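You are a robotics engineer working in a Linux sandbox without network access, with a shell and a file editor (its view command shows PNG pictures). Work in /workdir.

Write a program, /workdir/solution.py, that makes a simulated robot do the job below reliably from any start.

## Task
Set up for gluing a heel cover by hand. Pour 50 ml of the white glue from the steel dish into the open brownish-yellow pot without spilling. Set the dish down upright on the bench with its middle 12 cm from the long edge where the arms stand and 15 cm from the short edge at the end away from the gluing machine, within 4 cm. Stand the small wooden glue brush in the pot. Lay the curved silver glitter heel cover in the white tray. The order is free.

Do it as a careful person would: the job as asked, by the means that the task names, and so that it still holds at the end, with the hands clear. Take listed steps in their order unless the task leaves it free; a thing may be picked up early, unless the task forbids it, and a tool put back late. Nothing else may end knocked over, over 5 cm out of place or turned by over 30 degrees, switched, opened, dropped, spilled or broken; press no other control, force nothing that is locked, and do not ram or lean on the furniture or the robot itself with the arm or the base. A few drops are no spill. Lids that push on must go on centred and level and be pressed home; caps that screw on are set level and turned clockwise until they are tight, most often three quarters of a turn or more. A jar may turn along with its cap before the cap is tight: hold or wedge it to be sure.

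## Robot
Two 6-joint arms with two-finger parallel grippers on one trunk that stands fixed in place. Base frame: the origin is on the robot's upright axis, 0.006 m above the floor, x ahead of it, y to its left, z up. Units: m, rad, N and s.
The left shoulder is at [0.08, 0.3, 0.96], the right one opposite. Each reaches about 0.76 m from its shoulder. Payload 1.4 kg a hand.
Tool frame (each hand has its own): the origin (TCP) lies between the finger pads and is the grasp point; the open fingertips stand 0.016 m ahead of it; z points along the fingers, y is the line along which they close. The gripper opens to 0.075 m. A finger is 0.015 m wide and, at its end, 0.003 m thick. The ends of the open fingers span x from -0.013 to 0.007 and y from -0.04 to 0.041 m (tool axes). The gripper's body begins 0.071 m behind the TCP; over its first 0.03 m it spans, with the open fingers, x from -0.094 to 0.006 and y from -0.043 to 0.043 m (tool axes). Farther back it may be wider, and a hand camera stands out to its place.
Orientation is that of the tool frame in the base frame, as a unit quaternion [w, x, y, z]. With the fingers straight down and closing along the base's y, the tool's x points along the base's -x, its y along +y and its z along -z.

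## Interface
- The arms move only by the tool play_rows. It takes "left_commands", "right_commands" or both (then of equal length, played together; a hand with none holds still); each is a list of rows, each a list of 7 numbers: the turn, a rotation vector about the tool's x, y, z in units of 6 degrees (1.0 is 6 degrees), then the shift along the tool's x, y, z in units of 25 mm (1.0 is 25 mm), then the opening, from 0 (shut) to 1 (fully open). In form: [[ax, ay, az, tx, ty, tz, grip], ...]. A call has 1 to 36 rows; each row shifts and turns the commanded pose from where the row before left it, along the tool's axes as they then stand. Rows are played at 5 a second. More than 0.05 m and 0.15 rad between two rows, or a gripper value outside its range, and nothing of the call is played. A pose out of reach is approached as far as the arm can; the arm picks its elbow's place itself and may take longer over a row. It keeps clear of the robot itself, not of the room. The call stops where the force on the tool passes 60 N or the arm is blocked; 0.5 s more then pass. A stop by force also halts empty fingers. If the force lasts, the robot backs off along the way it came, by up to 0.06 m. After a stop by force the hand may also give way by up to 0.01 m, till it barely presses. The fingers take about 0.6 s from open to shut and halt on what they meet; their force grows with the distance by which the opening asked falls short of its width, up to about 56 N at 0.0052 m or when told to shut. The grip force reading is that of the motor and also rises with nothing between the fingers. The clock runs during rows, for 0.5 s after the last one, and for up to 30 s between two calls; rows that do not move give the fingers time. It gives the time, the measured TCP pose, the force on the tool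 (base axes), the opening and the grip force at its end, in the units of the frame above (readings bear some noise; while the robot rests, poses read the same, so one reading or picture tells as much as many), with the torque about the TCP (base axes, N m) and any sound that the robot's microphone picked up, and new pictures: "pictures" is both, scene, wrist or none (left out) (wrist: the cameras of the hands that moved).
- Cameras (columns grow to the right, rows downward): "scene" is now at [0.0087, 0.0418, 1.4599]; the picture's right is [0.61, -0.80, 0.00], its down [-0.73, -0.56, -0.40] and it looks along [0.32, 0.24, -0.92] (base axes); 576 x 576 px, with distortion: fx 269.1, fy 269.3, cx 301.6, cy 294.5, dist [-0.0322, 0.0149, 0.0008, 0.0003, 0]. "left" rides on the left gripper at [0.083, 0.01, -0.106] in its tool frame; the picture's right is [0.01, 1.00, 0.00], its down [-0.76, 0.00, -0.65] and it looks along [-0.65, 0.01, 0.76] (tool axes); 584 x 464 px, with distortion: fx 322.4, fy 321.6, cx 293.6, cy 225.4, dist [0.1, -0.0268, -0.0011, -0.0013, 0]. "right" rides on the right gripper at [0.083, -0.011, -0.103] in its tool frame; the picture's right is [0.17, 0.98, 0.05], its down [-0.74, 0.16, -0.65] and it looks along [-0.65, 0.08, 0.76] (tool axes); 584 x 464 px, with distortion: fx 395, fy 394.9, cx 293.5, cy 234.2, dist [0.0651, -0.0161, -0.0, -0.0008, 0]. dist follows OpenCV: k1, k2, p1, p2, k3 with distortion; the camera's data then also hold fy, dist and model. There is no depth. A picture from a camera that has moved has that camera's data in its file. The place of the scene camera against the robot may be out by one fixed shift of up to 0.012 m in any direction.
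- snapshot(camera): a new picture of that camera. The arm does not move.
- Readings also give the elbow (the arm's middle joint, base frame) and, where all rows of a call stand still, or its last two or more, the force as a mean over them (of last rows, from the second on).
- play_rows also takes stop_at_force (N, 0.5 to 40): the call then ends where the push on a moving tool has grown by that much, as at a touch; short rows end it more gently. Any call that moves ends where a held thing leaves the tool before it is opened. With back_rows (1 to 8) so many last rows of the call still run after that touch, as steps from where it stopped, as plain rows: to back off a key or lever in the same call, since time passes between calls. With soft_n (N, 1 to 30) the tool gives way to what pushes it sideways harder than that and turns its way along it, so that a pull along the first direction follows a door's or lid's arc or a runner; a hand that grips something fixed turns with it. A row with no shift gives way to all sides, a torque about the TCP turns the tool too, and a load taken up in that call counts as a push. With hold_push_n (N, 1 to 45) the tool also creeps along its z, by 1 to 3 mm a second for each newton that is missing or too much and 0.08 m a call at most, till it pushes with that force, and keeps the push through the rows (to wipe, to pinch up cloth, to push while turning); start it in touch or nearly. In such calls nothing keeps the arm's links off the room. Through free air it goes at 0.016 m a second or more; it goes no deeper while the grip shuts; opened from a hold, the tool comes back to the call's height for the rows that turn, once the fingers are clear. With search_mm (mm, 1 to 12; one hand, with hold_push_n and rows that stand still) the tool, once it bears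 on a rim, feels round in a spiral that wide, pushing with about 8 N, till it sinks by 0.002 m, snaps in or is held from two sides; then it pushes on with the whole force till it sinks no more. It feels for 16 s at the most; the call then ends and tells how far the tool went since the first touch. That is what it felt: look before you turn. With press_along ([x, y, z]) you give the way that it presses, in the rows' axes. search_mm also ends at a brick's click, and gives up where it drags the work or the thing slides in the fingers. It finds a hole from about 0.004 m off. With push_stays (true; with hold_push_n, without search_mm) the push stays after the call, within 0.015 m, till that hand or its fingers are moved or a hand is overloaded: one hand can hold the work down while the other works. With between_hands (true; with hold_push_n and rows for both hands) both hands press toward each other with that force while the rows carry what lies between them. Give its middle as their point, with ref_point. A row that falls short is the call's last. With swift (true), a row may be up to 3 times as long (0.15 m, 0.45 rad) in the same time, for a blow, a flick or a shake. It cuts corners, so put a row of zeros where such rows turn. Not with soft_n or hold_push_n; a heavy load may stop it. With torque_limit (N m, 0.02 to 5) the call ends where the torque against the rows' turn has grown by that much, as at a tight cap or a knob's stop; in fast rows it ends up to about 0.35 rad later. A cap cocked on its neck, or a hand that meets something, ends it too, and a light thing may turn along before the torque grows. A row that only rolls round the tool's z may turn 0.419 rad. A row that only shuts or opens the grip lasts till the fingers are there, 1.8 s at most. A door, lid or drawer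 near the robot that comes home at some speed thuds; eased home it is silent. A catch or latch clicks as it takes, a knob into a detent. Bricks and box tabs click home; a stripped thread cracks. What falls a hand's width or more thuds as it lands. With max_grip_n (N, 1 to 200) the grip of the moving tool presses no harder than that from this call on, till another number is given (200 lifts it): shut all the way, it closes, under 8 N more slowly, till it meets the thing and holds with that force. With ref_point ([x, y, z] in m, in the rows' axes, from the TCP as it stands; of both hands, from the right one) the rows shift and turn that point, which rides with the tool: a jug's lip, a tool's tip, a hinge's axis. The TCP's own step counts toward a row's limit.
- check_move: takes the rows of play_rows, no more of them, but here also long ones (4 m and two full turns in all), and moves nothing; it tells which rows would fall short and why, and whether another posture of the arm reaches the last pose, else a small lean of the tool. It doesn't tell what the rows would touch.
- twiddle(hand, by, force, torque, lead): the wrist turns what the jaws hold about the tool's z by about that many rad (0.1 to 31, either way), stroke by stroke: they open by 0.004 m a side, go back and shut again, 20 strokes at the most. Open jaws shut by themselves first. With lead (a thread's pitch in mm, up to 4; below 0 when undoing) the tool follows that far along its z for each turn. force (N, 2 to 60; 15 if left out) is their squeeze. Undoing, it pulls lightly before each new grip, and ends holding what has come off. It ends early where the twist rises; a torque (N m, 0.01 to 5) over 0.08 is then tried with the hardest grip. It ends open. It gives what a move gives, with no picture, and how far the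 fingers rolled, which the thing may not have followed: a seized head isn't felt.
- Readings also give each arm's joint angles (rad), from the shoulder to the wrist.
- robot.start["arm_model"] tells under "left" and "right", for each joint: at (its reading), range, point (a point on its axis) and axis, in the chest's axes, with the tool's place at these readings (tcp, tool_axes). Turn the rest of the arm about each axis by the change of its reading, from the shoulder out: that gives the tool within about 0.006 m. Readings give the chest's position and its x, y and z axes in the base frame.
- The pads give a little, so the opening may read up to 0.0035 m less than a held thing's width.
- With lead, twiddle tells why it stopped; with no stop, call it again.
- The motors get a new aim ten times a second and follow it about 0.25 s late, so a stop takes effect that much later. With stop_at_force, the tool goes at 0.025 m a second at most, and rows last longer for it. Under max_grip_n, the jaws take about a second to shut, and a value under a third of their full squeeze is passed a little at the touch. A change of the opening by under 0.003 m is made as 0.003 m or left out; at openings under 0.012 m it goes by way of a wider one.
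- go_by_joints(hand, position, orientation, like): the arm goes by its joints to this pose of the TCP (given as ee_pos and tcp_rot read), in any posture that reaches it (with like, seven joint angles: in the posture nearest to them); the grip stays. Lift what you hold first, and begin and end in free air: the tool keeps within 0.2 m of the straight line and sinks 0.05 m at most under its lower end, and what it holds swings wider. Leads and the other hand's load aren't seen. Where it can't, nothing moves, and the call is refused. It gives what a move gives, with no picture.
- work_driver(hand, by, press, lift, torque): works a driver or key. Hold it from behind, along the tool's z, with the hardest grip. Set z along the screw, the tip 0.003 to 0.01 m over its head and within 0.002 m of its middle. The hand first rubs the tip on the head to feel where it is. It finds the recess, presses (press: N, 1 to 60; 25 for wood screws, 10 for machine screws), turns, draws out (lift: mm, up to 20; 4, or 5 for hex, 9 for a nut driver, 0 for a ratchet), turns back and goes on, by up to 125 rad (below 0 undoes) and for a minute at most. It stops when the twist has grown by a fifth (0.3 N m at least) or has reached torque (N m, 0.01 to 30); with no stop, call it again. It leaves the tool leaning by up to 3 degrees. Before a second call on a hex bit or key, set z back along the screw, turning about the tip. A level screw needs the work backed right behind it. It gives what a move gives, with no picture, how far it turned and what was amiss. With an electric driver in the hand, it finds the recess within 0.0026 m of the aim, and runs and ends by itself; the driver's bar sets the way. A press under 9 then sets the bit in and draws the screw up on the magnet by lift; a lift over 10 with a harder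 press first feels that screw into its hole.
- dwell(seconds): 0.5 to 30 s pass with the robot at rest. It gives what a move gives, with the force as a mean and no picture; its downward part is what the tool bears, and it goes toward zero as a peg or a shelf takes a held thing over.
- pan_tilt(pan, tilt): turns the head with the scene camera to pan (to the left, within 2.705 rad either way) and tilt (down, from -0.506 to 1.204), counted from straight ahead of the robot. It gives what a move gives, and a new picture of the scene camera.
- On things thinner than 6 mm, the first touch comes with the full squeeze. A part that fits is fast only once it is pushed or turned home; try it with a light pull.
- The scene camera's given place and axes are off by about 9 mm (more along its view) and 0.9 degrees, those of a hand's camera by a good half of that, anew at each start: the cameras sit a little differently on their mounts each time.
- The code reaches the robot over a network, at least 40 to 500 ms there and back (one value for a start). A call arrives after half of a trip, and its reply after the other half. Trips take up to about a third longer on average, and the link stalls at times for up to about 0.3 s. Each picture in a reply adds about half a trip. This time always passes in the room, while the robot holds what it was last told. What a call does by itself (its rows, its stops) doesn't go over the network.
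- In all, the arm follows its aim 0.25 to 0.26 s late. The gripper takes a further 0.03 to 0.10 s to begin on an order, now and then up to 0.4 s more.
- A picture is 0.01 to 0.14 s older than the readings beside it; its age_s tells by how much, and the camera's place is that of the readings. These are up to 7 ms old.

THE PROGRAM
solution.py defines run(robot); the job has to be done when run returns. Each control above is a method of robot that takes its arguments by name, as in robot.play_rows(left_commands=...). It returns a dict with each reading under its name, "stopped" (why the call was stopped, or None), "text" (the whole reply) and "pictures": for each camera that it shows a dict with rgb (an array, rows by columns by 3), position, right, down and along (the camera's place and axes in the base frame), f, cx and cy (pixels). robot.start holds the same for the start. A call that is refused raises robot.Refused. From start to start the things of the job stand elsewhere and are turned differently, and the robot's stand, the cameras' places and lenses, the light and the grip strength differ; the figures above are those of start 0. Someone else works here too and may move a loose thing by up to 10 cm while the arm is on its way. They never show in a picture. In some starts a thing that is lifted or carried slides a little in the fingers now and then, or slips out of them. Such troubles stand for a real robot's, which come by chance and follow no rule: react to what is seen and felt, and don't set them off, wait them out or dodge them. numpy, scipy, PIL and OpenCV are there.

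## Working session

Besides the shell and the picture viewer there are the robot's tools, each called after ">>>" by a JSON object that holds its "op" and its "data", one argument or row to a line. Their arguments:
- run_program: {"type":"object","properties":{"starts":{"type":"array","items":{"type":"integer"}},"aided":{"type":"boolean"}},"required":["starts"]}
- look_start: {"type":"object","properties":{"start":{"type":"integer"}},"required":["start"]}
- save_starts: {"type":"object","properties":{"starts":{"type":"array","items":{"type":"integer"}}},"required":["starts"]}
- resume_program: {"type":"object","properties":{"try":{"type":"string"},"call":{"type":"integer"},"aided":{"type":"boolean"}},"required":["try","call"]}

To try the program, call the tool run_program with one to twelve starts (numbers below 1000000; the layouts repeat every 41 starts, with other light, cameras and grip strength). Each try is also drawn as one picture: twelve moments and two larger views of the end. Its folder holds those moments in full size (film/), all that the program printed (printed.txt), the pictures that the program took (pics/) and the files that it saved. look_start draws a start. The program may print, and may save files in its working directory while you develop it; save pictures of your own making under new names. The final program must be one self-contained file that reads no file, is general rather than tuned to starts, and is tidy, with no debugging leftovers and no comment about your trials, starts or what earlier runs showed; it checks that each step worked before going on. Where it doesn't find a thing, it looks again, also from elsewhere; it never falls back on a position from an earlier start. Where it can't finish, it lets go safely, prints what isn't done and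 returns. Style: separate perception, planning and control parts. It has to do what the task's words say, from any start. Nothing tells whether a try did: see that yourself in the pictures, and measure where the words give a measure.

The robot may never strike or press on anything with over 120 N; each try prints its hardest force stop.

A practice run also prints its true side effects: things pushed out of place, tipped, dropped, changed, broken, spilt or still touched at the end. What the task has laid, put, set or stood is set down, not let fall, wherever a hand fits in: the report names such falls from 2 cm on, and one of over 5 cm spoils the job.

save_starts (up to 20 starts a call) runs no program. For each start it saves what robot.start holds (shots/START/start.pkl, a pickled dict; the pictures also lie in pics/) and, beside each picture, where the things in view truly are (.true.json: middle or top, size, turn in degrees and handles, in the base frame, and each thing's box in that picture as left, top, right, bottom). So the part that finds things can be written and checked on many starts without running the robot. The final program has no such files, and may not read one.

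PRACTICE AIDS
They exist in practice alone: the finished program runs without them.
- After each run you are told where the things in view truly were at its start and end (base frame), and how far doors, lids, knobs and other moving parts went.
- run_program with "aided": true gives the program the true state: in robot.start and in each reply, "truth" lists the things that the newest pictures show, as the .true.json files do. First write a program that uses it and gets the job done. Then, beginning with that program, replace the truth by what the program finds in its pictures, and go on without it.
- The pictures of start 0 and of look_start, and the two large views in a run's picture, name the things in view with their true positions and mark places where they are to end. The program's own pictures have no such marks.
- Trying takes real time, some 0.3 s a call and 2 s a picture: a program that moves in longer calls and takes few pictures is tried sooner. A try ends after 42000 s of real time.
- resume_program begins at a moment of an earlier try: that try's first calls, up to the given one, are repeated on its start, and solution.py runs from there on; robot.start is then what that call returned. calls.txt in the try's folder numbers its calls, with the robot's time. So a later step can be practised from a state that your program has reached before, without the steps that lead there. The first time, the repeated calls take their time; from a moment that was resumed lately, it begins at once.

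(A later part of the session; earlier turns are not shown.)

```bash
cd /workdir && cat src/40_kin.py src/50_room.py
```

```text
# =============================================================================
# Planning
# =============================================================================
class Kinematics:
    """Closed-form kinematics of one arm.

    Its angles are: swing, shoulder, elbow, wrist pitch, wrist yaw and roll.
    """

    def __init__(self, model, chest):
        used = [0, 1, 3, 4, 5, 6]
        point = np.array(model["point"])[used] + chest
        axis = np.array(model["axis"])[used]
        tool = Pose(np.array(model["tcp"]) + chest, np.array(model["tool_axes"]).T)
        wrist = point[4] + axis[4] * ((point[5] - point[4]) @ axis[4])
        self.base = np.r_[point[0, :2], point[1, 2]]
        self.lengths = [apart(point[0], point[1]), np.linalg.norm(point[2] - point[1]),
                        np.linalg.norm(point[3] - point[2]), np.linalg.norm(wrist - point[3])]
        self.wrist = tool.to_local(wrist)
        now = self.angles(tool)
        link = turn_z(now[0]) @ turn_y(now[1:4].sum())
        own_axes = [UP, link[:, 1], link[:, 1], link[:, 1], link[:, 0], tool.R[:, 2]]
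        sign = np.sign((axis * own_axes).sum(1))
        room = np.array(model["range"])[used] - np.array(model["at"])[used, None]
        self.low, self.high = np.sort(now[:, None] + sign[:, None] * room, axis=1).T
        self.low[2] = 0.2       # the elbow stays bent

    def angles(self, tool):
        offset, upper, fore, link = self.lengths
        x, y, z = tool.p + tool.R @ self.wrist - self.base
        swing = math.atan2(y, x)
        axes = turn_z(-swing) @ tool.R
        pitch = math.atan2(axes[0, 2], axes[2, 2]) % (2 * math.pi)
        out, rise = math.hypot(x, y) - offset - link * math.sin(pitch), z - link * math.cos(pitch)
        cosine = (out * out + rise * rise - upper ** 2 - fore ** 2) / (2 * upper * fore)
        if abs(cosine) > 1:
            return None
        elbow = math.acos(cosine)
        shoulder = math.atan2(out, rise) - math.atan2(fore * math.sin(elbow), upper + fore * cosine)
        return np.array([swing, shoulder, elbow, pitch - shoulder - elbow,
                         -math.asin(min(1.0, max(-1.0, axes[1, 2]))), math.atan2(axes[1, 0], axes[1, 1])])

    def joints(self, angles):
        """Where the shoulder, the elbow and the two wrist joints are."""
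        slopes = np.r_[math.pi / 2, np.cumsum(angles[1:4])]
        out, rise = np.cumsum(self.lengths * np.sin(slopes)), np.cumsum(self.lengths * np.cos(slopes))
        return self.base + out[:, None] * heading(angles[0]) + rise[:, None] * UP

    def tool(self, angles):
        axes = turn_z(angles[0]) @ turn_y(angles[1:4].sum()) @ turn_x(angles[4]) @ turn_z(angles[5])
        return Pose(self.joints(angles)[-1] - axes @ self.wrist, axes)

    def slack(self, tool):
        """How far (rad) the joint nearest its end is from it; below 0 if out of reach.

        A nearly straight elbow counts by the reach that it has left, a decimetre for a radian.
        """
        angles = self.angles(tool)
        if angles is None:
            return -1.0
        stretch = sum(self.lengths[1:3]) * (math.cos(self.low[2] / 2) - math.cos(angles[2] / 2)) / 0.1
        return min((angles - self.low).min(), (self.high - angles).min(), stretch)


class ArmModel:
    """An arm's reach and bulk, and what has been learnt about the errors of its readings."""

    # Sections of a finger: z, x from, x to, thickness.
    FINGER = np.array([(0.016, -0.001, 0.007, 0.003), (-0.010, -0.016, 0.003, 0.012),
                       (-0.040, -0.042, -0.004, 0.028), (-0.071, -0.075, -0.011, 0.044)])

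    def __init__(self, kinematics, camera):
        self.kinematics = kinematics
        self.mount = camera.pose            # the hand camera in the tool's frame, as given
        top = camera.rays([camera.lens[0, 2], 12])[0]
        self.sight_limit = math.atan2(-top[0], top[2])      # the picture's top, from the tool's z
        self.camera_shift = np.zeros(3)     # the error of that place
        self.droop = np.zeros(3)            # read against true orientation, in the arm's plane
        self.offset = np.zeros(3)           # true against read position

    def error(self, tool):
        swing = bearing(tool.to_world(self.kinematics.wrist) - self.kinematics.base)
        return turn(turn_z(swing) @ self.droop)

    def as_read(self, tool):
        return Pose(tool.p - self.offset, self.error(tool.shifted(-self.offset)) @ tool.R)

    def as_true(self, tool):
        return Pose(tool.p + self.offset, self.error(tool).T @ tool.R)

    def learn_upright(self, tool, seen_up):
        """Correct the droop from how a plumb line appears with the tool at this pose."""
        swing = bearing(tool.to_world(self.kinematics.wrist) - self.kinematics.base)
        self.droop = self.droop + turn_z(-swing) @ turn_vector(turn_onto(UP, seen_up))

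    def camera(self, tool):
        return tool @ self.mount.shifted(self.camera_shift)

    def slack(self, tool):
        return self.kinematics.slack(self.as_read(tool))

    def outward(self, point):
        return bearing(point - self.kinematics.base)

    def hand_hulls(self, opening, margin=0.002):
        """Convex parts that cover the fingers and the gripper's body (tool axes)."""
        hulls = [np.array(list(itertools.product((-0.094, 0.012), (-0.09, 0.09), (-0.064, -0.10))))]
        for side in (-1, 1):
            for pair in zip(self.FINGER, self.FINGER[1:]):
                hulls.append(np.array([(x, side * (opening / 2 + y), z + margin) for z, a, b, thick in pair
                                       for x in (a - margin, b + margin) for y in (-margin, thick + margin)]))
        return hulls

    def hand_balls(self, opening):
        """Balls (x, y, z, radius in tool axes) that cover the hand but for the fingers' ends."""
        balls = [(-0.044, 0, -0.125, 0.036), (*(self.mount.p - self.mount.R[:, 2] * 0.01), 0.026),
                 (0.035, 0, -0.105, 0.018)]
        for side in (-1, 1):
            balls += [(-0.014, side * (opening / 2 + 0.008), -0.026, 0.014),
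                      (-0.032, side * (opening / 2 + 0.018), -0.055, 0.023)]
            balls += [(x, side * 0.028, -0.087, 0.021) for x in (-0.078, -0.044, -0.010)]
        return np.array(balls)

    def balls(self, tool, opening):
        """Balls that cover the hand and the arm (base frame)."""
        hand = self.hand_balls(opening)
        hand[:, :3] = tool.to_world(hand[:, :3])
        angles = self.kinematics.angles(self.as_read(tool))
        if angles is None:
            return hand
        shoulder, elbow, pitch, wrist = self.kinematics.joints(angles)
        arm = np.vstack([np.linspace(shoulder, elbow, 6)[3:], np.linspace(elbow, pitch, 6)[1:], [wrist]])
        return np.vstack([hand, np.c_[arm, np.full(len(arm), 0.048)]])


# ---- the room and free moves ------------------------------------------------
TRUNK = np.array([(-0.1, -0.415, 0.85), (0.172, 0.415, 0.895)])      # the plate that bears the arms
# Boxes in the bench's frame at scale 1: the top, then what stands on the mat, the machine, the shelves.
BENCH_BOXES = np.array([[(-1.5, 0.0, -0.8), (0.0, 1.0, 0.0)], [(-1.5, 0.23, 0.0), (0.0, 1.0, 0.025)],
                        [(-0.2, 0.27, 0.0), (0.0, 1.0, 0.045)], [(-1.5, 0.27, 0.0), (-0.55, 1.0, 0.09)],
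                        [(-1.5, 0.45, 0.0), (0.0, 1.0, 0.13)], [(-0.3, 0.45, 0.0), (0.0, 1.0, 0.25)],
                        [(-1.5, 0.45, 0.0), (-1.15, 1.0, 0.40)], [(0.2, 0.0, -0.8), (0.8, 1.0, 0.8)]])
ARM_BERTH = 0.052       # the robot lets its arms come no closer
NO_LOAD = np.zeros((0, 4))


def box_distance(points, box):
    beyond = np.maximum(box[0] - points, points - box[1])
    return np.linalg.norm(np.maximum(beyond, 0), axis=-1) + np.minimum(beyond.max(-1), 0)


def as_balls(points, radius):
    return np.c_[points, np.broadcast_to(radius, len(points))]


def carried_balls(pose, balls):
    return np.c_[pose.to_world(balls[:, :3]), balls[:, 3]]


def ball_distance(points, balls):
    return (np.linalg.norm(points[:, None] - balls[:, :3], axis=2) - balls[:, 3]).min(1)


def share_in_sight(eye, points, balls):
    """The share of the points that no ball hides from the eye."""
    rays, centres = unit(points - eye), balls[:, :3] - eye
    along = np.clip(rays @ centres.T, 0, np.linalg.norm(points - eye, axis=1)[:, None])
    return (np.linalg.norm(rays[:, None] * along[..., None] - centres, axis=2) > balls[:, 3]).all(1).mean()


def box_corners(box):
    return np.array(list(itertools.product(*np.transpose(box))))


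def vessel_distance(points, vessel):
    """Distance to a vessel, taken as solid."""
    x, y, z = vessel.frame.to_local(points).T
    radius = vessel.radius + vessel.flare * np.clip(z, -vessel.height, 0)
    beyond = np.c_[np.hypot(x, y) - radius, np.maximum(z, -vessel.height - z)]
    return np.linalg.norm(np.maximum(beyond, 0), axis=1) + np.minimum(beyond.max(1), 0)


class Room:
    """What an arm has to keep clear of: the bench, the things on it and the other arm."""

    def __init__(self, bench, places, other_arm):
        self.bench, self.tray, self.other_arm = bench, places.get(TRAY), other_arm
        self.balls = other_arm + [0, 0, 0, ARM_BERTH]
        self.vessels = [place for place in places.values() if isinstance(place, Vessel)]
        if BRUSH in places:
            line = np.linspace(-0.45, 0.45, 7)[:, None] * [BRUSH_LENGTH, 0, 0]
            self.balls = np.vstack([self.balls, as_balls(places[BRUSH].to_world(line), 0.007)])

    def clearance(self, balls):
        points = balls[:, :3]
        gaps = [box_distance(points, TRUNK), ball_distance(points, self.balls)]
        gaps += [vessel_distance(points, vessel) for vessel in self.vessels]
        if self.bench is None:
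            gaps.append(points[:, 2] - BENCH_HEIGHT - 0.16)
        else:
            local = self.bench.frame.to_local(points)[:, None]
            gaps.append(box_distance(local, BENCH_BOXES.swapaxes(0, 1) * self.bench.scale).min(1))
        if self.tray is not None:
            local = self.tray.to_local(points)
            aside = box_distance(local[:, :2], np.outer([-0.5, 0.5], TRAY_SIZE[:2] * self.bench.scale))
            gaps.append(np.hypot(aside, np.maximum(local[:, 2], 0)))
        return (np.min(gaps, axis=0) - balls[:, 3]).min()


def straight(start, end):
    """Closely spaced poses on the straight way between two."""
    distance, angle = start.gap(end)
    count = int(max(distance / 0.02, angle / 0.12)) + 1
    return [start.toward(end, share) for share in np.linspace(0, 1, count + 1)]


def tip_balls(opening):
    return np.array([(0.0, side * (opening / 2 + 0.003), 0.006, 0.010) for side in (-1, 1)])


def free_gap(model, room, tool, opening, load=NO_LOAD):
    """The clearance of the whole arm, with its fingertips and a load (balls in tool axes)."""
    ends = carried_balls(tool, np.vstack([tip_balls(opening), load]))
    return room.clearance(np.vstack([model.balls(tool, opening), ends]))


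def plan_route(model, room, start, goal, opening, load):
    """A way through free air by the joints, arched over whatever is in between."""
    first, last = (model.kinematics.angles(model.as_read(pose)) for pose in (start, goal))
    if first is None or last is None:
        raise Trouble("a pose is out of reach")
    shares = np.linspace(0, 1, int(abs(last - first).max() / 0.08) + 6)
    ends = [min(free_gap(model, room, pose, opening, load) - 0.003, 0.03) for pose in (start, goal)]
    if ends[1] < -0.012:
        raise Trouble("something is in the arm's way")
    wanted = np.interp(shares, [0, 0.3, 0.7, 1], [ends[0], 0.03, 0.03, ends[1]])
    if start.gap(goal)[0] < 0.05:
        wanted = np.minimum(wanted, min(ends))
    routes = []
    for arch in np.arange(0, 0.65, 0.08):
        angles = first + shares[:, None] * (last - first)
        angles[:, 1] -= arch * abs(np.sin(np.pi * shares)) ** 0.6
        poses = [model.as_true(model.kinematics.tool(a)) for a in angles]
        spare = min(free_gap(model, room, pose, opening, load) - least for pose, least in zip(poses, wanted))
        if spare >= 0:
            return poses[1:-1] + [goal]
        routes.append((spare, poses[1:-1] + [goal]))
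    spare, poses = max(routes, key=lambda route: route[0])
    if spare < -0.02:
        raise Trouble("no clear way for the arm")
    return poses


def hand_axes(outward, pitch=0.0, roll=0.0):
    """Fingers down with the camera toward the shoulder, then leant outward and rolled."""
    return turn_z(outward) @ turn_y(-pitch) @ FINGERS_DOWN @ turn_z(roll)


def plan_rest(model):
    """Where an arm waits, high and out of the head camera's way."""
    swing, out = (0.4, 0.29) if model.kinematics.base[1] > 0 else (-0.95, 0.30)
    return Pose(model.kinematics.base + heading(swing) * out + UP * 0.06, hand_axes(swing, 0.15))


def plan_look(model, room, target, radius, distance, slope=radians(25), veer=0.0):
    """A pose whose camera shows a thing past the fingers.

    If it can, it looks from so far, so much off plumb, and veering so much from the arm's own direction.
    """
    outward, shares = model.outward(target) + veer, np.linspace(0.1, 0.7, 7)
    body = target + box_corners([(-0.4, -0.4, -0.9), (0.4, 0.4, 0)]) * radius
    options = itertools.product((0, 0.15, 0.3, 0.6), np.arange(-1, 6) * 0.08, *[np.arange(-7, 9) * math.pi / 8] * 2)
    for farther, flatter, aside, roll in sorted(options, key=lambda option: np.abs(option) @ [3, 4, 0.4, 0.15]):
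        length = distance * (1 + farther)
        slant = max(radians(22), model.sight_limit + math.asin(radius / length))
        sight = hand_axes(outward + aside, slope + flatter, roll)
        eye, axes = target - sight[:, 2] * length, sight @ turn_y(slant)
        tool = Pose(eye - axes @ model.mount.p, axes)
        if model.slack(tool) > 0.12 and free_gap(model, room, tool, FULL_OPENING) > 0.03 \
                and (box_distance(eye + np.outer(shares, target - eye), TRUNK) > shares * radius).all() \
                and share_in_sight(eye, body, room.other_arm) > 0.7:
            return tool
    raise Trouble("no pose to look from")
```

```bash
cd /workdir && cat src/60_plans.py
```

```text
# ---- grasps and placings ----------------------------------------------------
def reaches(model, *poses):
    return all(model.slack(pose) > 0.07 for pose in poses)


def tightness(gap, ample):
    """A cost that grows as a clearance shrinks below an ample one."""
    return max(0.0, 1 - gap / ample) ** 2


def lifted(model, room, pose, height, load=None):
    """The pose raised, and drawn toward the shoulder or off the trunk as far as need be, or None."""
    inward = -heading(model.outward(pose.p))
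    for nearer, ahead in ((0, 0), (0.15, 0), (0.3, 0), (0, 0.3), (0.3, 0.3), (0, 0.6), (0.5, 0.5)):
        option = pose.shifted((UP + inward * nearer + heading(0) * ahead) * height)
        if reaches(model, option) and (load is None or free_gap(model, room, option, 0.01, load) > 0) \
                and all(room.clearance(model.balls(pose.toward(option, share), 0.01)) > 0.006 for share in (0.5, 1)):
            return option
    return None


def cheapest(options):
    """The option whose first entry, its cost, is least; None if there is no possible one."""
    return min((option for option in options if option and option[0] < math.inf),
               key=lambda option: option[0], default=None)


# The cover is pinched up into a fold, with both fingertips pressing on it.
FOLD_OPENING = 0.060
FOLD_PRESS = 0.026      # how far the command goes beyond the touch
FOLD_LIFT = 0.11
FOLD_POINT = np.array([0.002, 0.0, TIP_AHEAD])
FOLD_LOAD = np.array([(0.0, side * 0.03, 0.055, 0.025) for side in (-1, 1)])

CoverPlan = namedtuple("CoverPlan", "cost grasp flip pitch")


def fold_pose(cover, flip, pitch, lean=0.0):
    axes = cover.R @ turn_z(flip + math.pi / 2) @ turn_x(lean) @ turn_y(-pitch) @ FINGERS_DOWN
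    return Pose(cover.to_world([0, -0.003, 0]) - axes @ FOLD_POINT, axes)


def laying_opening(tool):
    """How far the fingers open in the tray: the less, the more the lower one would dig in."""
    return FOLD_OPENING * (1.07 - 1.1 * abs(tool.R[2, 1]))


def plan_laying(model, room, tray, flip, pitch):
    """The cost and tool pose for laying the held cover along the tray, or None."""
    options = []
    off_trunk = heading(0) + UP
    changes = itertools.product((0, -0.15, 0.15), np.arange(-3, 4) * 0.17, np.arange(-4, 5) * 0.12, (0, 0.007, 0.014))
    for cost, (skew, more, lean, dodge) in sorted((np.abs(c) @ [2, 1.2, 2.5, 45], c) for c in changes):
        if options and cost > cheapest(options)[0]:
            break
        for end in (0, math.pi):
            cover = tray @ Pose(UP * (0.004 - TRAY_SIZE[2]) * room.bench.scale, turn_z(end + skew))
            tool = fold_pose(cover.shifted(cover.R[:, 1] * 0.01 + off_trunk * dodge), flip, pitch + more, lean)
            if reaches(model, tool.raised(0.05), tool.raised(-0.015)):
                gap = room.clearance(model.balls(tool, laying_opening(tool)))
                if gap > 0.002 and lifted(model, room, tool, FOLD_LIFT, FOLD_LOAD):
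                    options.append((cost + 3 * tightness(gap, 0.015), tool))
    return cheapest(options)


def plan_cover(model, room, cover, tray):
    """How an arm best takes the cover to the tray, or None."""
    options = []
    for pitch, flip in itertools.product((0, 0.17, -0.17, 0.34, -0.34, 0.51, -0.51), (0, math.pi)):
        grasp = fold_pose(cover, flip, pitch)
        gap = room.clearance(model.balls(grasp, FOLD_OPENING))
        cost = 1.5 * abs(pitch) + 3 * tightness(gap, 0.015) + tightness(model.slack(grasp), 0.3)
        if gap < 0.002 or options and cost > cheapest(options).cost:
            continue
        if reaches(model, grasp.raised(-FOLD_PRESS - 0.015), grasp, grasp.raised(0.045)) \
                and lifted(model, room, grasp, FOLD_LIFT):
            laying = plan_laying(model, room, tray, flip, pitch)
            if laying:
                options.append(CoverPlan(cost + laying[0], grasp, flip, pitch))
    return cheapest(options)


# The brush is taken near its handle's end, if it can be with the fingers slanted toward its head.
BRUSH_OPENING = 0.026
BRUSH_LIFT = 0.07
BRUSH_OVER_RIM = 0.025
REGRASP_COST = 1.0

BrushPlan = namedtuple("BrushPlan", "cost grasp stopover")      # with a stopover it is laid down and taken anew


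def brush_load(in_hand, scale):
    return as_balls(in_hand.to_world(np.outer([-0.4, 0, 0.22, 0.42], [BRUSH_LENGTH * scale, 0, 0])), 0.011)


def brush_hold(scale, flip, slant, from_end):
    """The tool's pose in the frame of the brush."""
    axes = turn_y(-slant) @ turn_z(flip) @ FINGERS_DOWN
    tips = [from_end - BRUSH_LENGTH * scale / 2, 0, -BRUSH_RADIUS]
    return Pose(tips - axes @ [0.001 - 0.006 * axes[2, 0], 0, TIP_AHEAD], axes)


def plan_standing(model, room, pot, in_hand):
    """The cost and tool pose for standing the held brush in the pot, or None."""
    options = []
    floor = pot.centre - UP * POT.depth * pot.scale
    slants = [(0.0, 0.0)] + list(itertools.product((0.15, 0.28), np.arange(8) * math.pi / 4))
    for drop, (slant, side), spin in itertools.product((0.002, 0.009), slants, np.arange(18) * math.pi / 9):
        cost = 40 * drop + abs(slant - 0.15)
        if options and cost > cheapest(options)[0]:
            continue
        axes = turn(heading(side) * slant) @ turn_z(spin) @ turn_y(math.pi / 2)
        middle = floor + UP * (drop - axes[2, 0] * BRUSH_LENGTH * pot.scale / 2) - axes[:, 0] * FLAT * 0.02
        tool = Pose(middle, axes) @ in_hand.inverse()
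        above = over_rim(tool, pot)
        if reaches(model, tool, above):
            gap = min(room.clearance(model.balls(pose, BRUSH_OPENING)) for pose in (tool, above))
            if gap > 0.002:
                options.append((cost + 3 * tightness(gap, 0.014) + tightness(model.slack(tool), 0.3), tool))
    return cheapest(options)


def over_rim(release, pot):
    return release.raised(pot.height + BRUSH_OVER_RIM)


def plan_glance(model, room, above, load):
    """A pose beside one over the pot, so that the fingers don't hide the pot."""
    ahead = unit(above.R[:, 2] * FLAT)
    poses = [above.shifted(turn_z(way) @ ahead * by) for way, by in ((2.0, 0.08), (-2.0, 0.08), (math.pi, 0.1))]
    return next((pose for pose in poses if reaches(model, pose) and free_gap(model, room, pose, 0.01, load) > 0.012),
                above)


def cost_at_brush(model, room, tool):
    """What it costs to have the fingers round the lying brush; infinite if they can't be."""
    if not (reaches(model, tool.raised(0.04), tool.raised(-0.015)) and lifted(model, room, tool, BRUSH_LIFT)):
        return math.inf
    gap = min(room.clearance(model.balls(tool.raised(z), BRUSH_OPENING)) for z in (0, 0.04))
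    return 3 * tightness(gap, 0.012) if gap > 0.002 else math.inf


def plan_stopover(model, room, brush, holds):
    """How to lay the brush where one of the holds, given with their costs, can be had, or None."""
    bench, grasps, best = room.bench, [], None
    for from_end, flip, slant, lean in itertools.product((0.05, 0.02), (0, math.pi), np.arange(-4, 5) * 0.2,
                                                         np.arange(-3, 4) * 0.13):
        grasp = brush @ Pose(np.zeros(3), turn_x(lean)) @ brush_hold(bench.scale, flip, slant, from_end)
        grasps.append((cost_at_brush(model, room, grasp) + 2 * abs(lean) + 0.3 * abs(slant), grasp))
    grasps = [option for option in sorted(grasps, key=lambda option: option[0]) if option[0] < math.inf]
    for x, y, way in itertools.product(np.arange(-0.6, -0.25, 0.05), (0.07, 0.11, 0.15), np.arange(-4, 5) * 0.4):
        spot = bench.frame.to_world([x, y, BRUSH_RADIUS])
        laid = Pose(spot, turn_z(model.outward(spot) + way))
        if room.clearance(brush_load(laid.raised(0.026), bench.scale)) < 0.018:
            continue
        onward = min(cost + cost_at_brush(model, room, laid @ hold) for cost, hold in holds)
        for cost, grasp in grasps[:8]:
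            cost += onward + apart(spot, brush.p) + REGRASP_COST
            if cost < (best.cost if best else math.inf):
                stopover = laid @ brush.inverse() @ grasp
                best = cheapest([best, BrushPlan(cost + cost_at_brush(model, room, stopover), grasp, stopover)])
    return best


def plan_brush(model, room, brush, pot):
    """How to take the brush to the pot, or None.  The room is without the brush."""
    holds, options = [], []
    for from_end, slant in itertools.product((0.024, 0.016), np.arange(-1, 5) * 0.2):
        hold = brush_hold(pot.scale, 0.0, slant, from_end)
        standing = plan_standing(model, room, pot, hold.inverse())
        if standing:
            holds.append((standing[0] + 0.5 * abs(slant - 0.6) + 100 * (0.024 - from_end), hold))
    for (cost, hold), lean in itertools.product(holds, np.arange(-2, 3) * 0.14):
        grasp = brush @ Pose(np.zeros(3), turn_x(lean)) @ hold
        options.append(BrushPlan(cost + 2 * abs(lean) + cost_at_brush(model, room, grasp), grasp, None))
    direct = cheapest(options)
    if holds and (direct is None or direct.cost > cheapest(holds)[0] + REGRASP_COST):
        options.append(plan_stopover(model, room, brush, sorted(holds, key=lambda option: option[0])[:4]))
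    return cheapest(options)


# The dish is held by its wall, above the glue, and tipped over the far side of its rim.
WALL_OPENING = 0.028
LEAST_HOLD = 0.009      # of the fingertips under the rim
DISH_LIFT = 0.11
WALL_POINT = np.array([0.0, 0.0, 0.008])
LIP_BEYOND = 0.010      # the lip's place past the pot's middle, as glue runs back under it
POUR_GAP = 0.010        # between the dish's foot and the pot's rim
UNAIMED_RISE = 0.02     # so much higher it stays till it has been seen beside the pot

Pour = namedtuple("Pour", "cost lip bearing")    # the lip's way from the dish's middle, in tool axes


def tilt_keeping(dish, ml):
    """The tilt at which so much glue stays in the dish."""
    most = radians(72)
    if dish.capacity(most, GLUE_HEAD) > ml:
        return most
    return brentq(lambda tilt: dish.capacity(tilt, GLUE_HEAD) - ml, 0.0, most, xtol=1e-3)


def wall_grasp(dish, side, pitch, flip):
    slope = math.atan(dish.flare)
    axes = turn_z(side) @ turn_y(slope) @ turn_z(flip + math.pi / 2) @ turn_y(-pitch) @ FINGERS_DOWN
    overlap = 0.008 * math.cos(pitch) + 0.007 * abs(math.sin(pitch))
    depth = np.clip(dish.level * dish.scale - 0.002, 0.011, 0.025) - overlap
    return Pose(dish.wall(side, depth / dish.scale) - axes @ WALL_POINT, axes)


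def hold_depth(in_hand):
    """How far the fingertips reach under the held dish's rim."""
    return max((in_hand.p - [x, 0, TIP_AHEAD]) @ in_hand.axis for x in ArmModel.FINGER[0, 1:3])


def backed_off(grasp, by):
    """A pose on the way along which the fingers come onto the dish's wall."""
    return grasp.shifted(unit(UP - grasp.R[:, 1] * grasp.R[2, 1] - grasp.R[:, 2] * 0.7) * by)


def pour_pose(in_hand, pour, pot, tilt):
    """The tool pose that holds the dish at a tilt with its lip over the pot."""
    across = unit(np.cross(in_hand.axis, pour.lip))
    out = np.cross(across, in_hand.axis)
    lip = Pose(in_hand.centre + out * in_hand.radius, np.c_[out, across, in_hand.axis])
    under = max(in_hand.height * (math.cos(tilt) - in_hand.flare * math.sin(tilt)), 0.008)
    place = pot.centre + heading(pour.bearing) * LIP_BEYOND + UP * (under + POUR_GAP)
    return Pose(place, turn_z(pour.bearing) @ turn_y(tilt)) @ lip.inverse()


def plan_pour(model, room, in_hand, pot, tilt, eye):
    """Over which side of the dish and in which direction to pour, in sight of an eye, or None."""
    options = []
    opposite = unit(in_hand.centre - WALL_POINT)
    ring = np.arange(8) * math.pi / 4
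    for aside, toward in itertools.product(np.arange(-4, 5) * 0.3, np.arange(24) * math.pi / 12):
        pour = Pour(0.0, turn(in_hand.axis * aside) @ opposite, toward)
        poses = [pour_pose(in_hand, pour, pot, angle) for angle in np.linspace(tilt + 0.12, 0, 4)]
        slack = min(map(model.slack, poses + [poses[-1].raised(UNAIMED_RISE + 0.025)]))
        if slack < 0.09:
            continue
        bodies = [model.balls(pose, 0.0) for pose in poses]
        gap = min(map(room.clearance, bodies))
        if gap > 0.008:
            seen = 0.0
            for pose, body in zip(poses[:3], bodies):
                dish = in_hand.carried(pose)
                both = np.vstack([body, as_balls(dish.wall(ring, 0.02, 0.02), 0.024)])
                seen += share_in_sight(eye, pot.wall(ring, 0.0), both) + 0.4 * share_in_sight(eye, dish.hull(), body)
            options.append(pour._replace(cost=0.25 * abs(aside) + 4.2 - seen + 2 * tightness(gap, 0.035)
                                         + 2 * tightness(slack, 0.4)))
    return cheapest(options)


def level_carry(model, room, in_hand, start, end):
    """Tool poses that take the dish, level and high over the bench, to above a pose."""
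    first, last = (model.kinematics.angles(model.as_read(pose)) for pose in (start, end))
    if first is None or last is None:
        raise Trouble("a pose is out of reach")
    ends = np.array([pose.to_world(in_hand.centre) for pose in (start, end)])
    ends[:, 2] = np.maximum(ends[:, 2], room.bench.z + in_hand.height + DISH_LIFT)
    poses = []
    for angles, centre in zip(np.linspace(first, last, 16), np.linspace(*ends, 16)):
        axes = model.as_true(model.kinematics.tool(angles)).R
        axes = turn_onto(axes @ in_hand.axis, UP) @ axes
        pose = Pose(centre - axes @ in_hand.centre, axes)
        nearer = (pose.shifted(-heading(model.outward(pose.p)) * by) for by in np.arange(0, 0.12, 0.005))
        poses.append(next((option for option in nearer if reaches(model, option)), None))
        if poses[-1] is None or room.clearance(model.balls(poses[-1], 0.0)) < 0:
            raise Trouble("no clear way for the dish")
    return poses


def plan_set_down(model, room, in_hand, tool, spot):
    """The cost and tool pose for standing the held dish at a spot or close by, or None."""
    options = []
    level = turn_onto(tool.R @ in_hand.axis, UP) @ tool.R
    shifts = [np.zeros(3)] + [heading(a * math.pi / 4) * by for a in range(8) for by in (0.01, 0.02)]
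    for shift in shifts:
        centre = spot + shift + UP * in_hand.height
        rim = in_hand.but(centre=centre, axis=UP).wall(np.arange(12)[:, None] * math.pi / 6, [0, 0.028])
        free = room.clearance(as_balls(rim.reshape(-1, 3), 0.0))
        cost = 60 * np.linalg.norm(shift) + 3 * tightness(free, 0.011)
        if free < 0.002 or options and cost > cheapest(options)[0]:
            continue
        for lean, spin in itertools.product((0, 0.06, 0.12), np.arange(-6, 7) * 0.25):
            if options and cost + 20 * lean > cheapest(options)[0]:
                break
            axes = turn(np.cross(heading(model.outward(spot)), UP) * lean) @ turn_z(spin) @ level
            pose = Pose(centre + UP * lean * DISH.foot - axes @ in_hand.centre, axes)
            if reaches(model, pose.raised(-0.012), pose.raised(0.03), backed_off(pose, 0.04)) \
                    and lifted(model, room, pose, DISH_LIFT):
                gap = room.clearance(model.balls(pose, WALL_OPENING))
                if gap > 0.004:
                    options.append((cost + 20 * lean + 0.1 * abs(spin) + 2 * tightness(gap, 0.02)
                                    + tightness(model.slack(pose), 0.3), pose))
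    return cheapest(options)


def plan_dish(model, room, dish, plan_use):
    """The cost and pose of a grasp that lets the dish be used and set down, or None.

    The room is without the dish.  `plan_use` plans the use of the dish as it sits in the hand.
    """
    grasps = []
    for side, pitch, flip in itertools.product(np.arange(24) * math.pi / 12, np.arange(7) * 0.17, (0, math.pi)):
        grasp = wall_grasp(dish, side, pitch, flip)
        if reaches(model, grasp, backed_off(grasp, 0.08)) and lifted(model, room, grasp, DISH_LIFT):
            gap = min(room.clearance(model.balls(backed_off(grasp, by), WALL_OPENING)) for by in (0, 0.04, 0.08))
            if gap > 0.005:
                grasps.append((0.8 * pitch + 2 * tightness(gap, 0.025) + tightness(model.slack(grasp), 0.3), grasp))
    options = []
    for cost, grasp in sorted(grasps, key=lambda option: option[0]):
        if len(options) >= 12 or options and cost > cheapest(options)[0]:
            break
        in_hand = dish.carried(grasp.inverse())
        down = plan_set_down(model, room, in_hand, grasp, room.bench.goal)
        use = down and plan_use(in_hand)
        if use:
            options.append((cost + down[0] + use[0], grasp))
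    return cheapest(options)


def plan_watch(model, room, pot):
    """A pose from which a hand's camera shows the pot and the air above it."""
    return plan_look(model, room, pot.centre + UP * 0.03, 0.105, 0.35, slope=radians(36), veer=-0.6)
```

```bash
cd /workdir && cat src/10_view.py src/20_vessel.py
```

```text
# =============================================================================
# Perception
# =============================================================================
def sample(image, pixels):
    pixels = np.asarray(pixels, np.float32)
    flat = pixels.reshape(-1, pixels.shape[-2], 2)
    values = cv2.remap(image, flat[..., 0], flat[..., 1], cv2.INTER_LINEAR,
                       borderMode=cv2.BORDER_REPLICATE)
    return values.reshape(pixels.shape[:-1] + image.shape[2:])


def blur(image, sigma):
    return cv2.GaussianBlur(np.asarray(image, np.float32), (0, 0), sigma)


def disc(radius):
    size = 2 * int(round(radius)) + 1
    return cv2.getStructuringElement(cv2.MORPH_ELLIPSE, (size, size))


def morph(mask, operation, radius):
    return cv2.morphologyEx(mask.astype(np.uint8), operation, disc(radius)) > 0


def blobs(mask, least):
    """The connected parts of a mask with at least so many cells, largest first."""
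    count, labels, stats, _ = cv2.connectedComponentsWithStats(mask.astype(np.uint8))
    order = sorted(range(1, count), key=lambda i: -stats[i, cv2.CC_STAT_AREA])
    return [labels == i for i in order if stats[i, cv2.CC_STAT_AREA] >= least]


def tones(rgb):
    """Lightness, redness and blueness as logarithms, so a colour cast is an offset."""
    log = np.log(np.asarray(rgb, np.float32) + 6)
    return np.stack([log[..., 1], log[..., 0] - log[..., 1], log[..., 2] - log[..., 1]], -1)


class View:
    """A picture with its camera's pose and lens."""

    def __init__(self, picture):
        self.rgb = np.ascontiguousarray(picture["rgb"], np.uint8)
        left, _, right = np.linalg.svd(np.array([picture[k] for k in ("right", "down", "along")]).T)
        self.pose = Pose(np.array(picture["position"], float), left @ right)
        self.lens = np.array([[picture["f"], 0, picture["cx"]],
                              [0, picture.get("fy", picture["f"]), picture["cy"]], [0, 0, 1.0]])
        self.dist = np.array(picture.get("dist", np.zeros(5)), float)
        self.hidden = np.zeros(self.rgb.shape[:2], np.uint8)    # where the robot is in the way

    def project(self, points):
        local = self.pose.to_local(points)
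        depth = np.maximum(local[..., 2], 1e-3)
        x, y = local[..., 0] / depth, local[..., 1] / depth
        k1, k2, p1, p2, k3 = self.dist
        square = x * x + y * y
        r2 = np.minimum(square, 3.5)
        gain = 1 + r2 * (k1 + r2 * (k2 + r2 * k3))
        near = square < 3.5
        u = x * gain + near * (2 * p1 * x * y + p2 * (r2 + 2 * x * x))
        v = y * gain + near * (p1 * (r2 + 2 * y * y) + 2 * p2 * x * y)
        pixels = np.stack([u, v], -1) * np.diag(self.lens)[:2] + self.lens[:2, 2]
        return np.clip(pixels, -5000, 5000)

    def rays(self, pixels):
        flat = cv2.undistortPoints(np.asarray(pixels, float).reshape(-1, 1, 2), self.lens, self.dist)
        return unit(np.c_[flat[:, 0], np.ones(len(flat))] @ self.pose.R.T)

    def shows(self, pixels):
        """Whether pixels lie in the picture and not behind the robot."""
        size = np.array(self.rgb.shape[1::-1])
        inside = ((pixels > 2) & (pixels < size - 3)).all(-1)
        return inside & (sample(self.hidden, pixels) == 0)

    def hide(self, points):
        """Mark the outline of a convex body as being in the way."""
        hull = cv2.convexHull(self.project(points).astype(np.int32))
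        cv2.fillConvexPoly(self.hidden, hull, 255)

    def hide_balls(self, balls):
        corners = unit(np.array([c for c in itertools.product((-1, 0, 1), repeat=3) if any(c)]))
        for ball in balls:
            if self.pose.to_local(ball[:3])[2] > ball[3]:
                self.hide(ball[:3] + corners * ball[3])

    def at_height(self, point, z):
        """Where the line of sight through a point meets the height z."""
        ray = point - self.pose.p
        return self.pose.p + ray * (z - self.pose.p[2]) / ray[2]


# ---- the fingertips ---------------------------------------------------------
TIP_AHEAD = 0.016
TIP_CORNER = np.array([0.004, 0.0018, TIP_AHEAD])   # in tool axes, beyond half the opening
FINGER_EDGE = np.array([(-2.4, 16), (-2.6, 6), (-1.2, 0), (1.2, 0), (4.4, 6), (7.6, 12),
                        (10.2, 16), (16, 24), (-2.4, 24)]) * 1e-3


def find_fingertip(view, tool, opening, side):
    """The pixel at which one finger ends, or None."""
    cell = 0.00025
    corner = TIP_CORNER * [1, side, 1] + [0, side * opening / 2, 0]
    across, back = np.meshgrid(np.arange(-120, 120) * cell, np.arange(-90, 150) * cell)
    grid = corner + across[..., None] * [0, side, 0] + back[..., None] * unit([-0.82, 0, -0.57])
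    pixels = view.project(tool.to_world(grid))
    light = np.log(blur(sample(view.rgb, pixels).max(2), 1.2) + 8)
    slope = [cv2.Sobel(light, -1, 1, 0), cv2.Sobel(light, -1, 0, 1)]
    slope = [s / (np.hypot(*slope) + 0.25) for s in slope]
    finger = np.ones((70, 100), np.float32)
    cv2.fillPoly(finger, [np.round(FINGER_EDGE / cell + [50, 10]).astype(np.int32)], 0.0)
    edge = [cv2.Sobel(blur(finger, 1.2), -1, 1, 0), cv2.Sobel(blur(finger, 1.2), -1, 0, 1)]
    match = sum(cv2.matchTemplate(s, e, cv2.TM_CCORR) for s, e in zip(slope, edge))
    row, column = np.add(np.unravel_index(match.argmax(), match.shape), (10, 50))
    # From inside the finger, follow the dark run outward until it ends.
    row, column = row + 40, column + 5
    dark = np.median(light[row - 4:row + 12, column - 4:column + 4])
    bright = np.percentile(light[max(row - 65, 0):row - 42, column - 20:column + 10], 30)
    if bright - dark < 0.25:
        return None
    body = morph(light < math.log((math.exp(dark) + math.exp(bright)) / 2), cv2.MORPH_OPEN, 3)
    body[row + 12:], body[:, :column - 30], body[:, column + 35:] = False, False, False
    part = next((b for b in blobs(body, 200) if b[row:row + 12, column].any()), None)
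    if part is None:
        return None
    rows, columns = np.nonzero(part)
    end = rows < rows.min() + 4
    if np.ptp(columns[rows < rows.min() + 12]) > 30 or abs(rows.min() + 40 - row) > 28:
        return None
    return pixels[rows.min(), int(round(columns[end].mean()))]


def camera_offset(view, tool, opening):
    """How far a hand camera sits from its given place (tool axes), or None."""
    tips = [find_fingertip(view, tool, opening, side) for side in (-1, 1)]
    if any(tip is None for tip in tips):
        return None
    corners = np.array([TIP_CORNER * [1, s, 1] + [0, s * opening / 2, 0] for s in (-1, 1)])
    fit = least_squares(lambda d: (view.project(tool.to_world(corners - d)) - tips).ravel(),
                        np.zeros(3), x_scale=0.001)
    return fit.x if abs(fit.fun).max() < 2.5 and np.linalg.norm(fit.x) < 0.018 else None


# ---- the dish and the pot ---------------------------------------------------
RIM, MOUTH, SIDE, GLUE = range(4)      # kinds of edge; the mouth is the rim's inner one


class Vessel:
    """An open, tapered, round vessel: the middle of its rim, its axis and its glue level."""

    def __init__(self, shape, scale, centre, axis=UP, level=None):
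        self.shape, self.scale = shape, scale
        self.centre, self.axis = np.array(centre, float), unit(axis)
        self.level = level          # the glue's depth under the rim, at scale 1

    @property
    def p(self):
        return self.centre

    @property
    def foot(self):
        return self.centre - self.axis * self.height

    @property
    def radius(self):
        return self.shape.top * self.scale

    @property
    def height(self):
        return self.shape.height * self.scale

    @property
    def flare(self):
        return (self.shape.top - self.shape.foot) / self.shape.height

    @property
    def frame(self):
        return Pose(self.centre, turn_onto(UP, self.axis))

    def but(self, **changes):
        other = copy.copy(self)
        other.__dict__.update(changes)
        return other

    def shifted(self, by):
        return self.but(centre=self.centre + by)

    def carried(self, pose):
        return self.but(centre=pose.to_world(self.centre), axis=pose.R @ self.axis)

    def rescaled(self, scale, eye):
        """The vessel of another size that looks the same from the eye."""
        return self.but(scale=scale, centre=eye + (self.centre - eye) * scale / self.scale)

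    def wall(self, angle, depth, inset=0.0):
        """Points on the wall, by their angle round the axis and depth under the rim."""
        angle, depth = np.broadcast_arrays(angle, depth)
        radius = self.shape.top - inset - self.flare * depth
        local = np.stack([radius * np.cos(angle), radius * np.sin(angle), -depth], -1)
        return self.frame.to_world(local * self.scale)

    def hull(self, margin=0.0, count=16):
        angle = np.linspace(0, 2 * np.pi, count, endpoint=False)
        depth = np.array([-margin, self.shape.height / 2, self.shape.height + margin])
        return self.wall(angle[:, None], depth, -margin).reshape(-1, 3)

    def _under(self, surface):
        """ml under a surface, given as its height over the rim along one diameter."""
        inner = self.shape.top - self.shape.wall
        x, y = np.meshgrid(*[np.linspace(-inner, inner, 121)] * 2)
        floor = np.maximum(-self.shape.depth, (np.hypot(x, y) - inner) / self.flare)
        return np.maximum(surface(x / inner) - floor, 0).mean() * (2 * inner * 121 / 120) ** 2 \
            * self.scale ** 3 * 1e6

    def content(self):
        """ml of glue in it."""
        return self._under(lambda x: -self.level)

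    def capacity(self, tilt, head=0.0):
        """ml that stay in it at a tilt, if the glue stands `head` over the lip."""
        inner = self.shape.top - self.shape.wall
        return self._under(lambda x: (x - 1) * inner * math.tan(tilt) + head / math.cos(tilt))

    def edges(self, eye):
        """The edges seen from the eye: rows of kind, angle, depth and the way that the edge runs."""
        eye = self.frame.to_local(eye) / self.scale
        top, height = self.shape.top, self.shape.height
        angle = np.linspace(0, 2 * np.pi, 120, endpoint=False)
        out = np.c_[np.cos(angle), np.sin(angle)]
        facing = out @ eye[:2] - top - self.flare * eye[2]      # > 0 where the outside shows
        rows = [(RIM, a, 0, 0.01, 0) for a in (angle[facing < 0] if self.shape is POT else angle)]
        if self.shape is POT:
            rows += [(MOUTH, a, 0, 0.01, 0) for a in angle]
        if self.shape is POT and facing.max() > 0:
            rows += [(SIDE, a, height, 0.01, 0) for a in angle[facing > 0]]
            spread = math.acos((top + self.flare * eye[2]) / np.linalg.norm(eye[:2]))
            rows += [(SIDE, bearing(eye) + s * spread, d, 0, -s * 0.0004)
                     for s in (-1, 1) for d in np.linspace(0.05, 0.95, 18) * height]
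        if self.level is not None and eye[2] > 0:
            shore = out * (top - self.shape.wall - self.flare * self.level)
            through = shore + (eye[:2] - shore) * self.level / (eye[2] + self.level)
            clear = np.linalg.norm(through, axis=1) < top - 0.004
            rows += [(GLUE, a, 0, 0.01, 0) for a in angle[clear]]
        return np.array(rows)

    def trace(self, view, edges):
        """Pixels and outward normals of edges."""
        kind, angle, depth, by_angle, by_depth = edges.T
        angle, depth = np.r_[angle, angle + by_angle], np.r_[depth, depth + by_depth]
        depth = np.where(np.tile(kind == GLUE, 2), self.level or 0.0, depth)
        inset = np.tile(np.isin(kind, (MOUTH, GLUE)), 2) * self.shape.wall
        here, ahead = np.split(view.project(self.wall(angle, depth, inset)), 2)
        along = unit(ahead - here)
        return here, np.c_[-along[:, 1], along[:, 0]]


class VesselFinder:
    """Fits a vessel's outline to the edges in a view."""

    def __init__(self, view):
        self.view = view
        self.tone = tones(blur(view.rgb, 0.6))
        self.colour = blur(view.rgb, 0.6) / 255

    def contrast(self, vessel, kind, pixels, normals, step):
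        """How much the picture looks like each edge there, from 0 to 1."""
        inner = sample(self.colour, pixels - normals * step)
        outer = sample(self.colour, pixels + normals * step)
        change = inner - outer
        if vessel.shape is POT:
            rim = (change[..., 0] * 0.7 - change[..., 2]) * 2.5
        else:
            rim = np.linalg.norm(change, axis=-1) * 0.5 + abs(change[..., 0] - change[..., 2])
        mouth = np.maximum(-change[..., 0], change[..., 2])       # before shade, or before glue
        value = np.maximum(np.select([kind == GLUE, kind == MOUTH], [change.mean(-1), mouth], rim), 0)
        return value / (value + 0.05) * self.view.shows(pixels)

    def search(self, guess, reach, sizes=7):
        """Slide and size the outline in the picture to where it fits best."""
        view, eye = self.view, self.view.pose.p
        distance = np.linalg.norm(guess.centre - eye)
        edges = guess.edges(eye)[::3]
        pixels, normals = guess.trace(view, edges)
        middle = view.project(guess.centre)
        span = reach / distance * view.lens[0, 0]
        step = max(1.5, span / 22)
        shifts = np.array(list(itertools.product(np.arange(-span, span + step, step), repeat=2)))
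        best = (-1, None, None)
        for size in (np.arange(sizes) - sizes // 2) / 3 * min(0.09, reach / distance) + 1:
            moved = middle + (pixels - middle) * size + shifts[:, None]
            score = self.contrast(guess, edges[:, 0], moved, normals, step + 0.5).mean(1)
            score *= 0.5 + self.filled(guess, middle, size, shifts)
            if score.max() > best[0]:
                best = (score.max(), shifts[score.argmax()], size)
        return guess.but(centre=eye + view.rays(middle + best[1])[0] * distance / best[2])

    def filled(self, guess, middle, size, shifts):
        """The share of the outline's inside that has the vessel's colour."""
        inside = guess.wall(np.linspace(0, 2 * np.pi, 12, endpoint=False), 0.0, guess.shape.top * 0.45)
        pixels = middle + (self.view.project(inside) - middle) * size + shifts[:, None]
        tone = sample(self.tone, pixels) - np.median(self.tone[self.view.hidden == 0], axis=0)
        if guess.shape is POT:
            return (tone[..., 2] < -0.4).mean(1)
        return ((tone[..., 0] > -0.1) & (tone[..., 2] > -0.15)).mean(1)

    def support(self, vessel):
        """The share of a vessel's unhidden edges that show about where they should."""
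        vessel = self.search(vessel, 0.005, sizes=1)
        edges = vessel.edges(self.view.pose.p)
        pixels, normals = vessel.trace(self.view, edges)
        clear = self.contrast(vessel, edges[:, 0], pixels, normals, 2.0) > 0.5
        return (clear.sum() + 5) / (self.view.shows(pixels).sum() + 5)

    def find(self, guess, reach=0.03):
        """The vessel near a guess, or None."""
        if not self.view.shows(self.view.project(guess.hull())).any():
            return None
        vessel = self.search(guess, reach)
        if reach > 0.012:
            vessel = self.search(vessel, 0.008)
        size = vessel.radius / np.linalg.norm(vessel.centre - self.view.pose.p) * self.view.lens[0, 0]
        for width in np.minimum((6, 5, 4, 3, 2, 2), max(size * 0.1, 2)):
            edges = vessel.edges(self.view.pose.p)
            pixels, normals = vessel.trace(self.view, edges)
            shown = self.view.shows(pixels)
            offsets = np.arange(-width, width + 0.01, 0.125)
            strength = self.contrast(vessel, edges[:, 0], pixels + offsets[:, None, None] * normals,
                                     normals, 1.2)
            peak = (strength * (1 - 0.15 * (offsets[:, None] / 6) ** 2)).argmax(0)
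            good = shown & (strength.max(0) > 0.2) & (abs(offsets[peak]) < width - 0.2)
            if good.sum() < 30:
                return None
            seen = pixels + offsets[peak, None] * normals
            vessel, miss = self.settle(vessel, guess, edges[good], seen[good], normals[good])
        vessel.support = (miss < 1.0).sum() / max(shown.sum(), 0.6 * len(edges))
        vessel.shore = (miss < 1.0)[edges[good, 0] == GLUE].sum() / 120
        return vessel if vessel.support > 0.5 else None

    def settle(self, vessel, guess, edges, seen, normals):
        """The least-squares fit of a vessel to edge pixels, and how far it misses each."""
        axes = vessel.frame.R[:, :2]

        def changed(x):
            level = None if vessel.level is None else vessel.level + x[5] * 1e-3
            return vessel.but(centre=vessel.centre + x[:3] * 1e-3,
                              axis=unit(vessel.axis + axes @ x[3:5] * 0.01), level=level)

        def misses(x):
            return ((changed(x).trace(self.view, edges)[0] - seen) * normals).sum(1)

        def residuals(x):
            miss = misses(x)
            return np.r_[miss / (1 + (miss / 0.7) ** 2) ** 0.375,
                         (changed(x).axis - guess.axis) / radians(6), x[5] * 0.02]

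        x = least_squares(residuals, np.zeros(6), method="lm", max_nfev=100, xtol=1e-3).x
        return changed(x), abs(misses(x))

    def opening(self, vessel):
        """The tones seen through a vessel's opening, on a grid over its rim."""
        x, y = np.meshgrid(*[np.linspace(-1, 1, 48)] * 2)
        points = vessel.frame.to_world(np.stack([x, y, 0 * x], -1) * vessel.radius)
        return blur(sample(self.tone, self.view.project(points)), 1.0), np.hypot(x, y) < 0.88

    def find_level(self, vessel):
        """The depth at which the glue's edge shows best on the wall."""
        levels = np.arange(0.3, 1.0, 0.01) * vessel.shape.depth
        scores = []
        for level in levels:
            trial = vessel.but(level=level)
            edges = trial.edges(self.view.pose.p)
            edges = edges[edges[:, 0] == GLUE]
            if len(edges) < 8:
                scores.append(0)
                continue
            pixels, normals = trial.trace(self.view, edges)
            scores.append(self.contrast(trial, edges[:, 0], pixels, normals, 1.5).sum() / (len(edges) + 20))
        return levels[np.argmax(scores)]

    def find_filled(self, guess, reach=0.03):
        """As `find`, for a vessel whose glue level is not known."""
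        found = []
        for level in {guess.level, None}:
            vessel = self.find(guess.but(level=level), reach)
            if vessel is not None:
                found.append(self.find(vessel.but(level=self.find_level(vessel)), 0.003))
        found = [v for v in found if v is not None and v.shore > 0.12]
        return max(found, key=lambda v: v.support, default=None)

    def find_again(self, known):
        """An upright vessel near its known place; its level is read anew if the view is steep enough."""
        sight = unit(self.view.pose.p - known.p)
        if sight[2] > 0.6:
            return self.find(known) if known.level is None else self.find_filled(known)
        # In a flat view the outline depends much on the camera's height and roll.
        found = self.find_best(known.shifted(UP * rise).but(axis=turn(sight * FLAT * roll) @ UP)
                               for rise in (0, -0.014, 0.014) for roll in (0, -0.07, 0.07))
        return found and found.but(level=known.level)

    def find_best(self, guesses, reach=0.03):
        """As `find`, from several guesses."""
        found = []
        for guess in guesses:
            vessel = self.find(guess, reach)
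            if vessel and np.linalg.norm(vessel.p - guess.p) < 1.5 * reach:
                found.append(vessel)
                if vessel.support > 0.85:
                    break
        return max(found, key=lambda v: v.support, default=None)

    def find_afar(self, guess, reach):
        """As `find`, if the vessel's distance is in doubt too."""
        sight = unit(guess.p - self.view.pose.p)
        return self.find_best((guess.shifted(sight * reach * share) for share in (0, -0.4, 0.4)), reach)

    def find_held(self, dish, pinch, across):
        """A dish whose wall is pinched at a point, as it has slid and turned about it."""
        sight = self.view.pose.p - dish.p
        along = unit(np.cross(dish.axis, across))
        axes = np.c_[np.cross(along, across), along, across]
        edges = np.array([(MOUTH, angle, 0, 0.01, 0) for angle in np.arange(60) * math.pi / 30])
        # Seen edge on, the far side of the rim would only count the near side again.
        near = (dish.wall(edges[:, 1], 0.0) - dish.p) @ sight > dish.radius ** 2
        weight = np.where(near, 1.0, np.clip(unit(sight) @ dish.axis * 5 - 0.4, 0, 1))

        def moved(x):
            spin = turn(axes[:, 1:] @ x[3:] * 0.02)
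            return dish.but(centre=pinch + spin @ (dish.p - pinch) + axes @ x[:3] * 1e-3, axis=spin @ dish.axis)

        def misfit(x, step):
            contrast = self.contrast(dish, np.full(60, RIM), *moved(x).trace(self.view, edges), step)
            return np.square(x) @ [5e-5, 2e-4, 8e-4, 1e-3, 5e-4] - (weight * contrast).mean()

        def refined(x):
            for step in (5, 2):
                x = minimize(misfit, x, (step,), method="Nelder-Mead",
                             options=dict(initial_simplex=x + np.eye(6, 5) * step / 2, xatol=0.2, fatol=0.003)).x
            return x

        inward = np.sign((pinch - dish.p) @ across)
        trials = [np.array([slide, -swing, 0.4 * swing * inward, 0, pivot])
                  for slide, swing, pivot in itertools.product(range(-6, 25, 2), (0, 5, 10), range(-8, 9, 2))]
        trials = [np.zeros(5)] + sorted(trials, key=lambda x: misfit(x, 6))[:4]
        best = min(map(refined, trials), key=lambda x: misfit(x, 2))
        return moved(best) if misfit(best, 3) < misfit(np.zeros(5), 3) - 0.05 else dish
```

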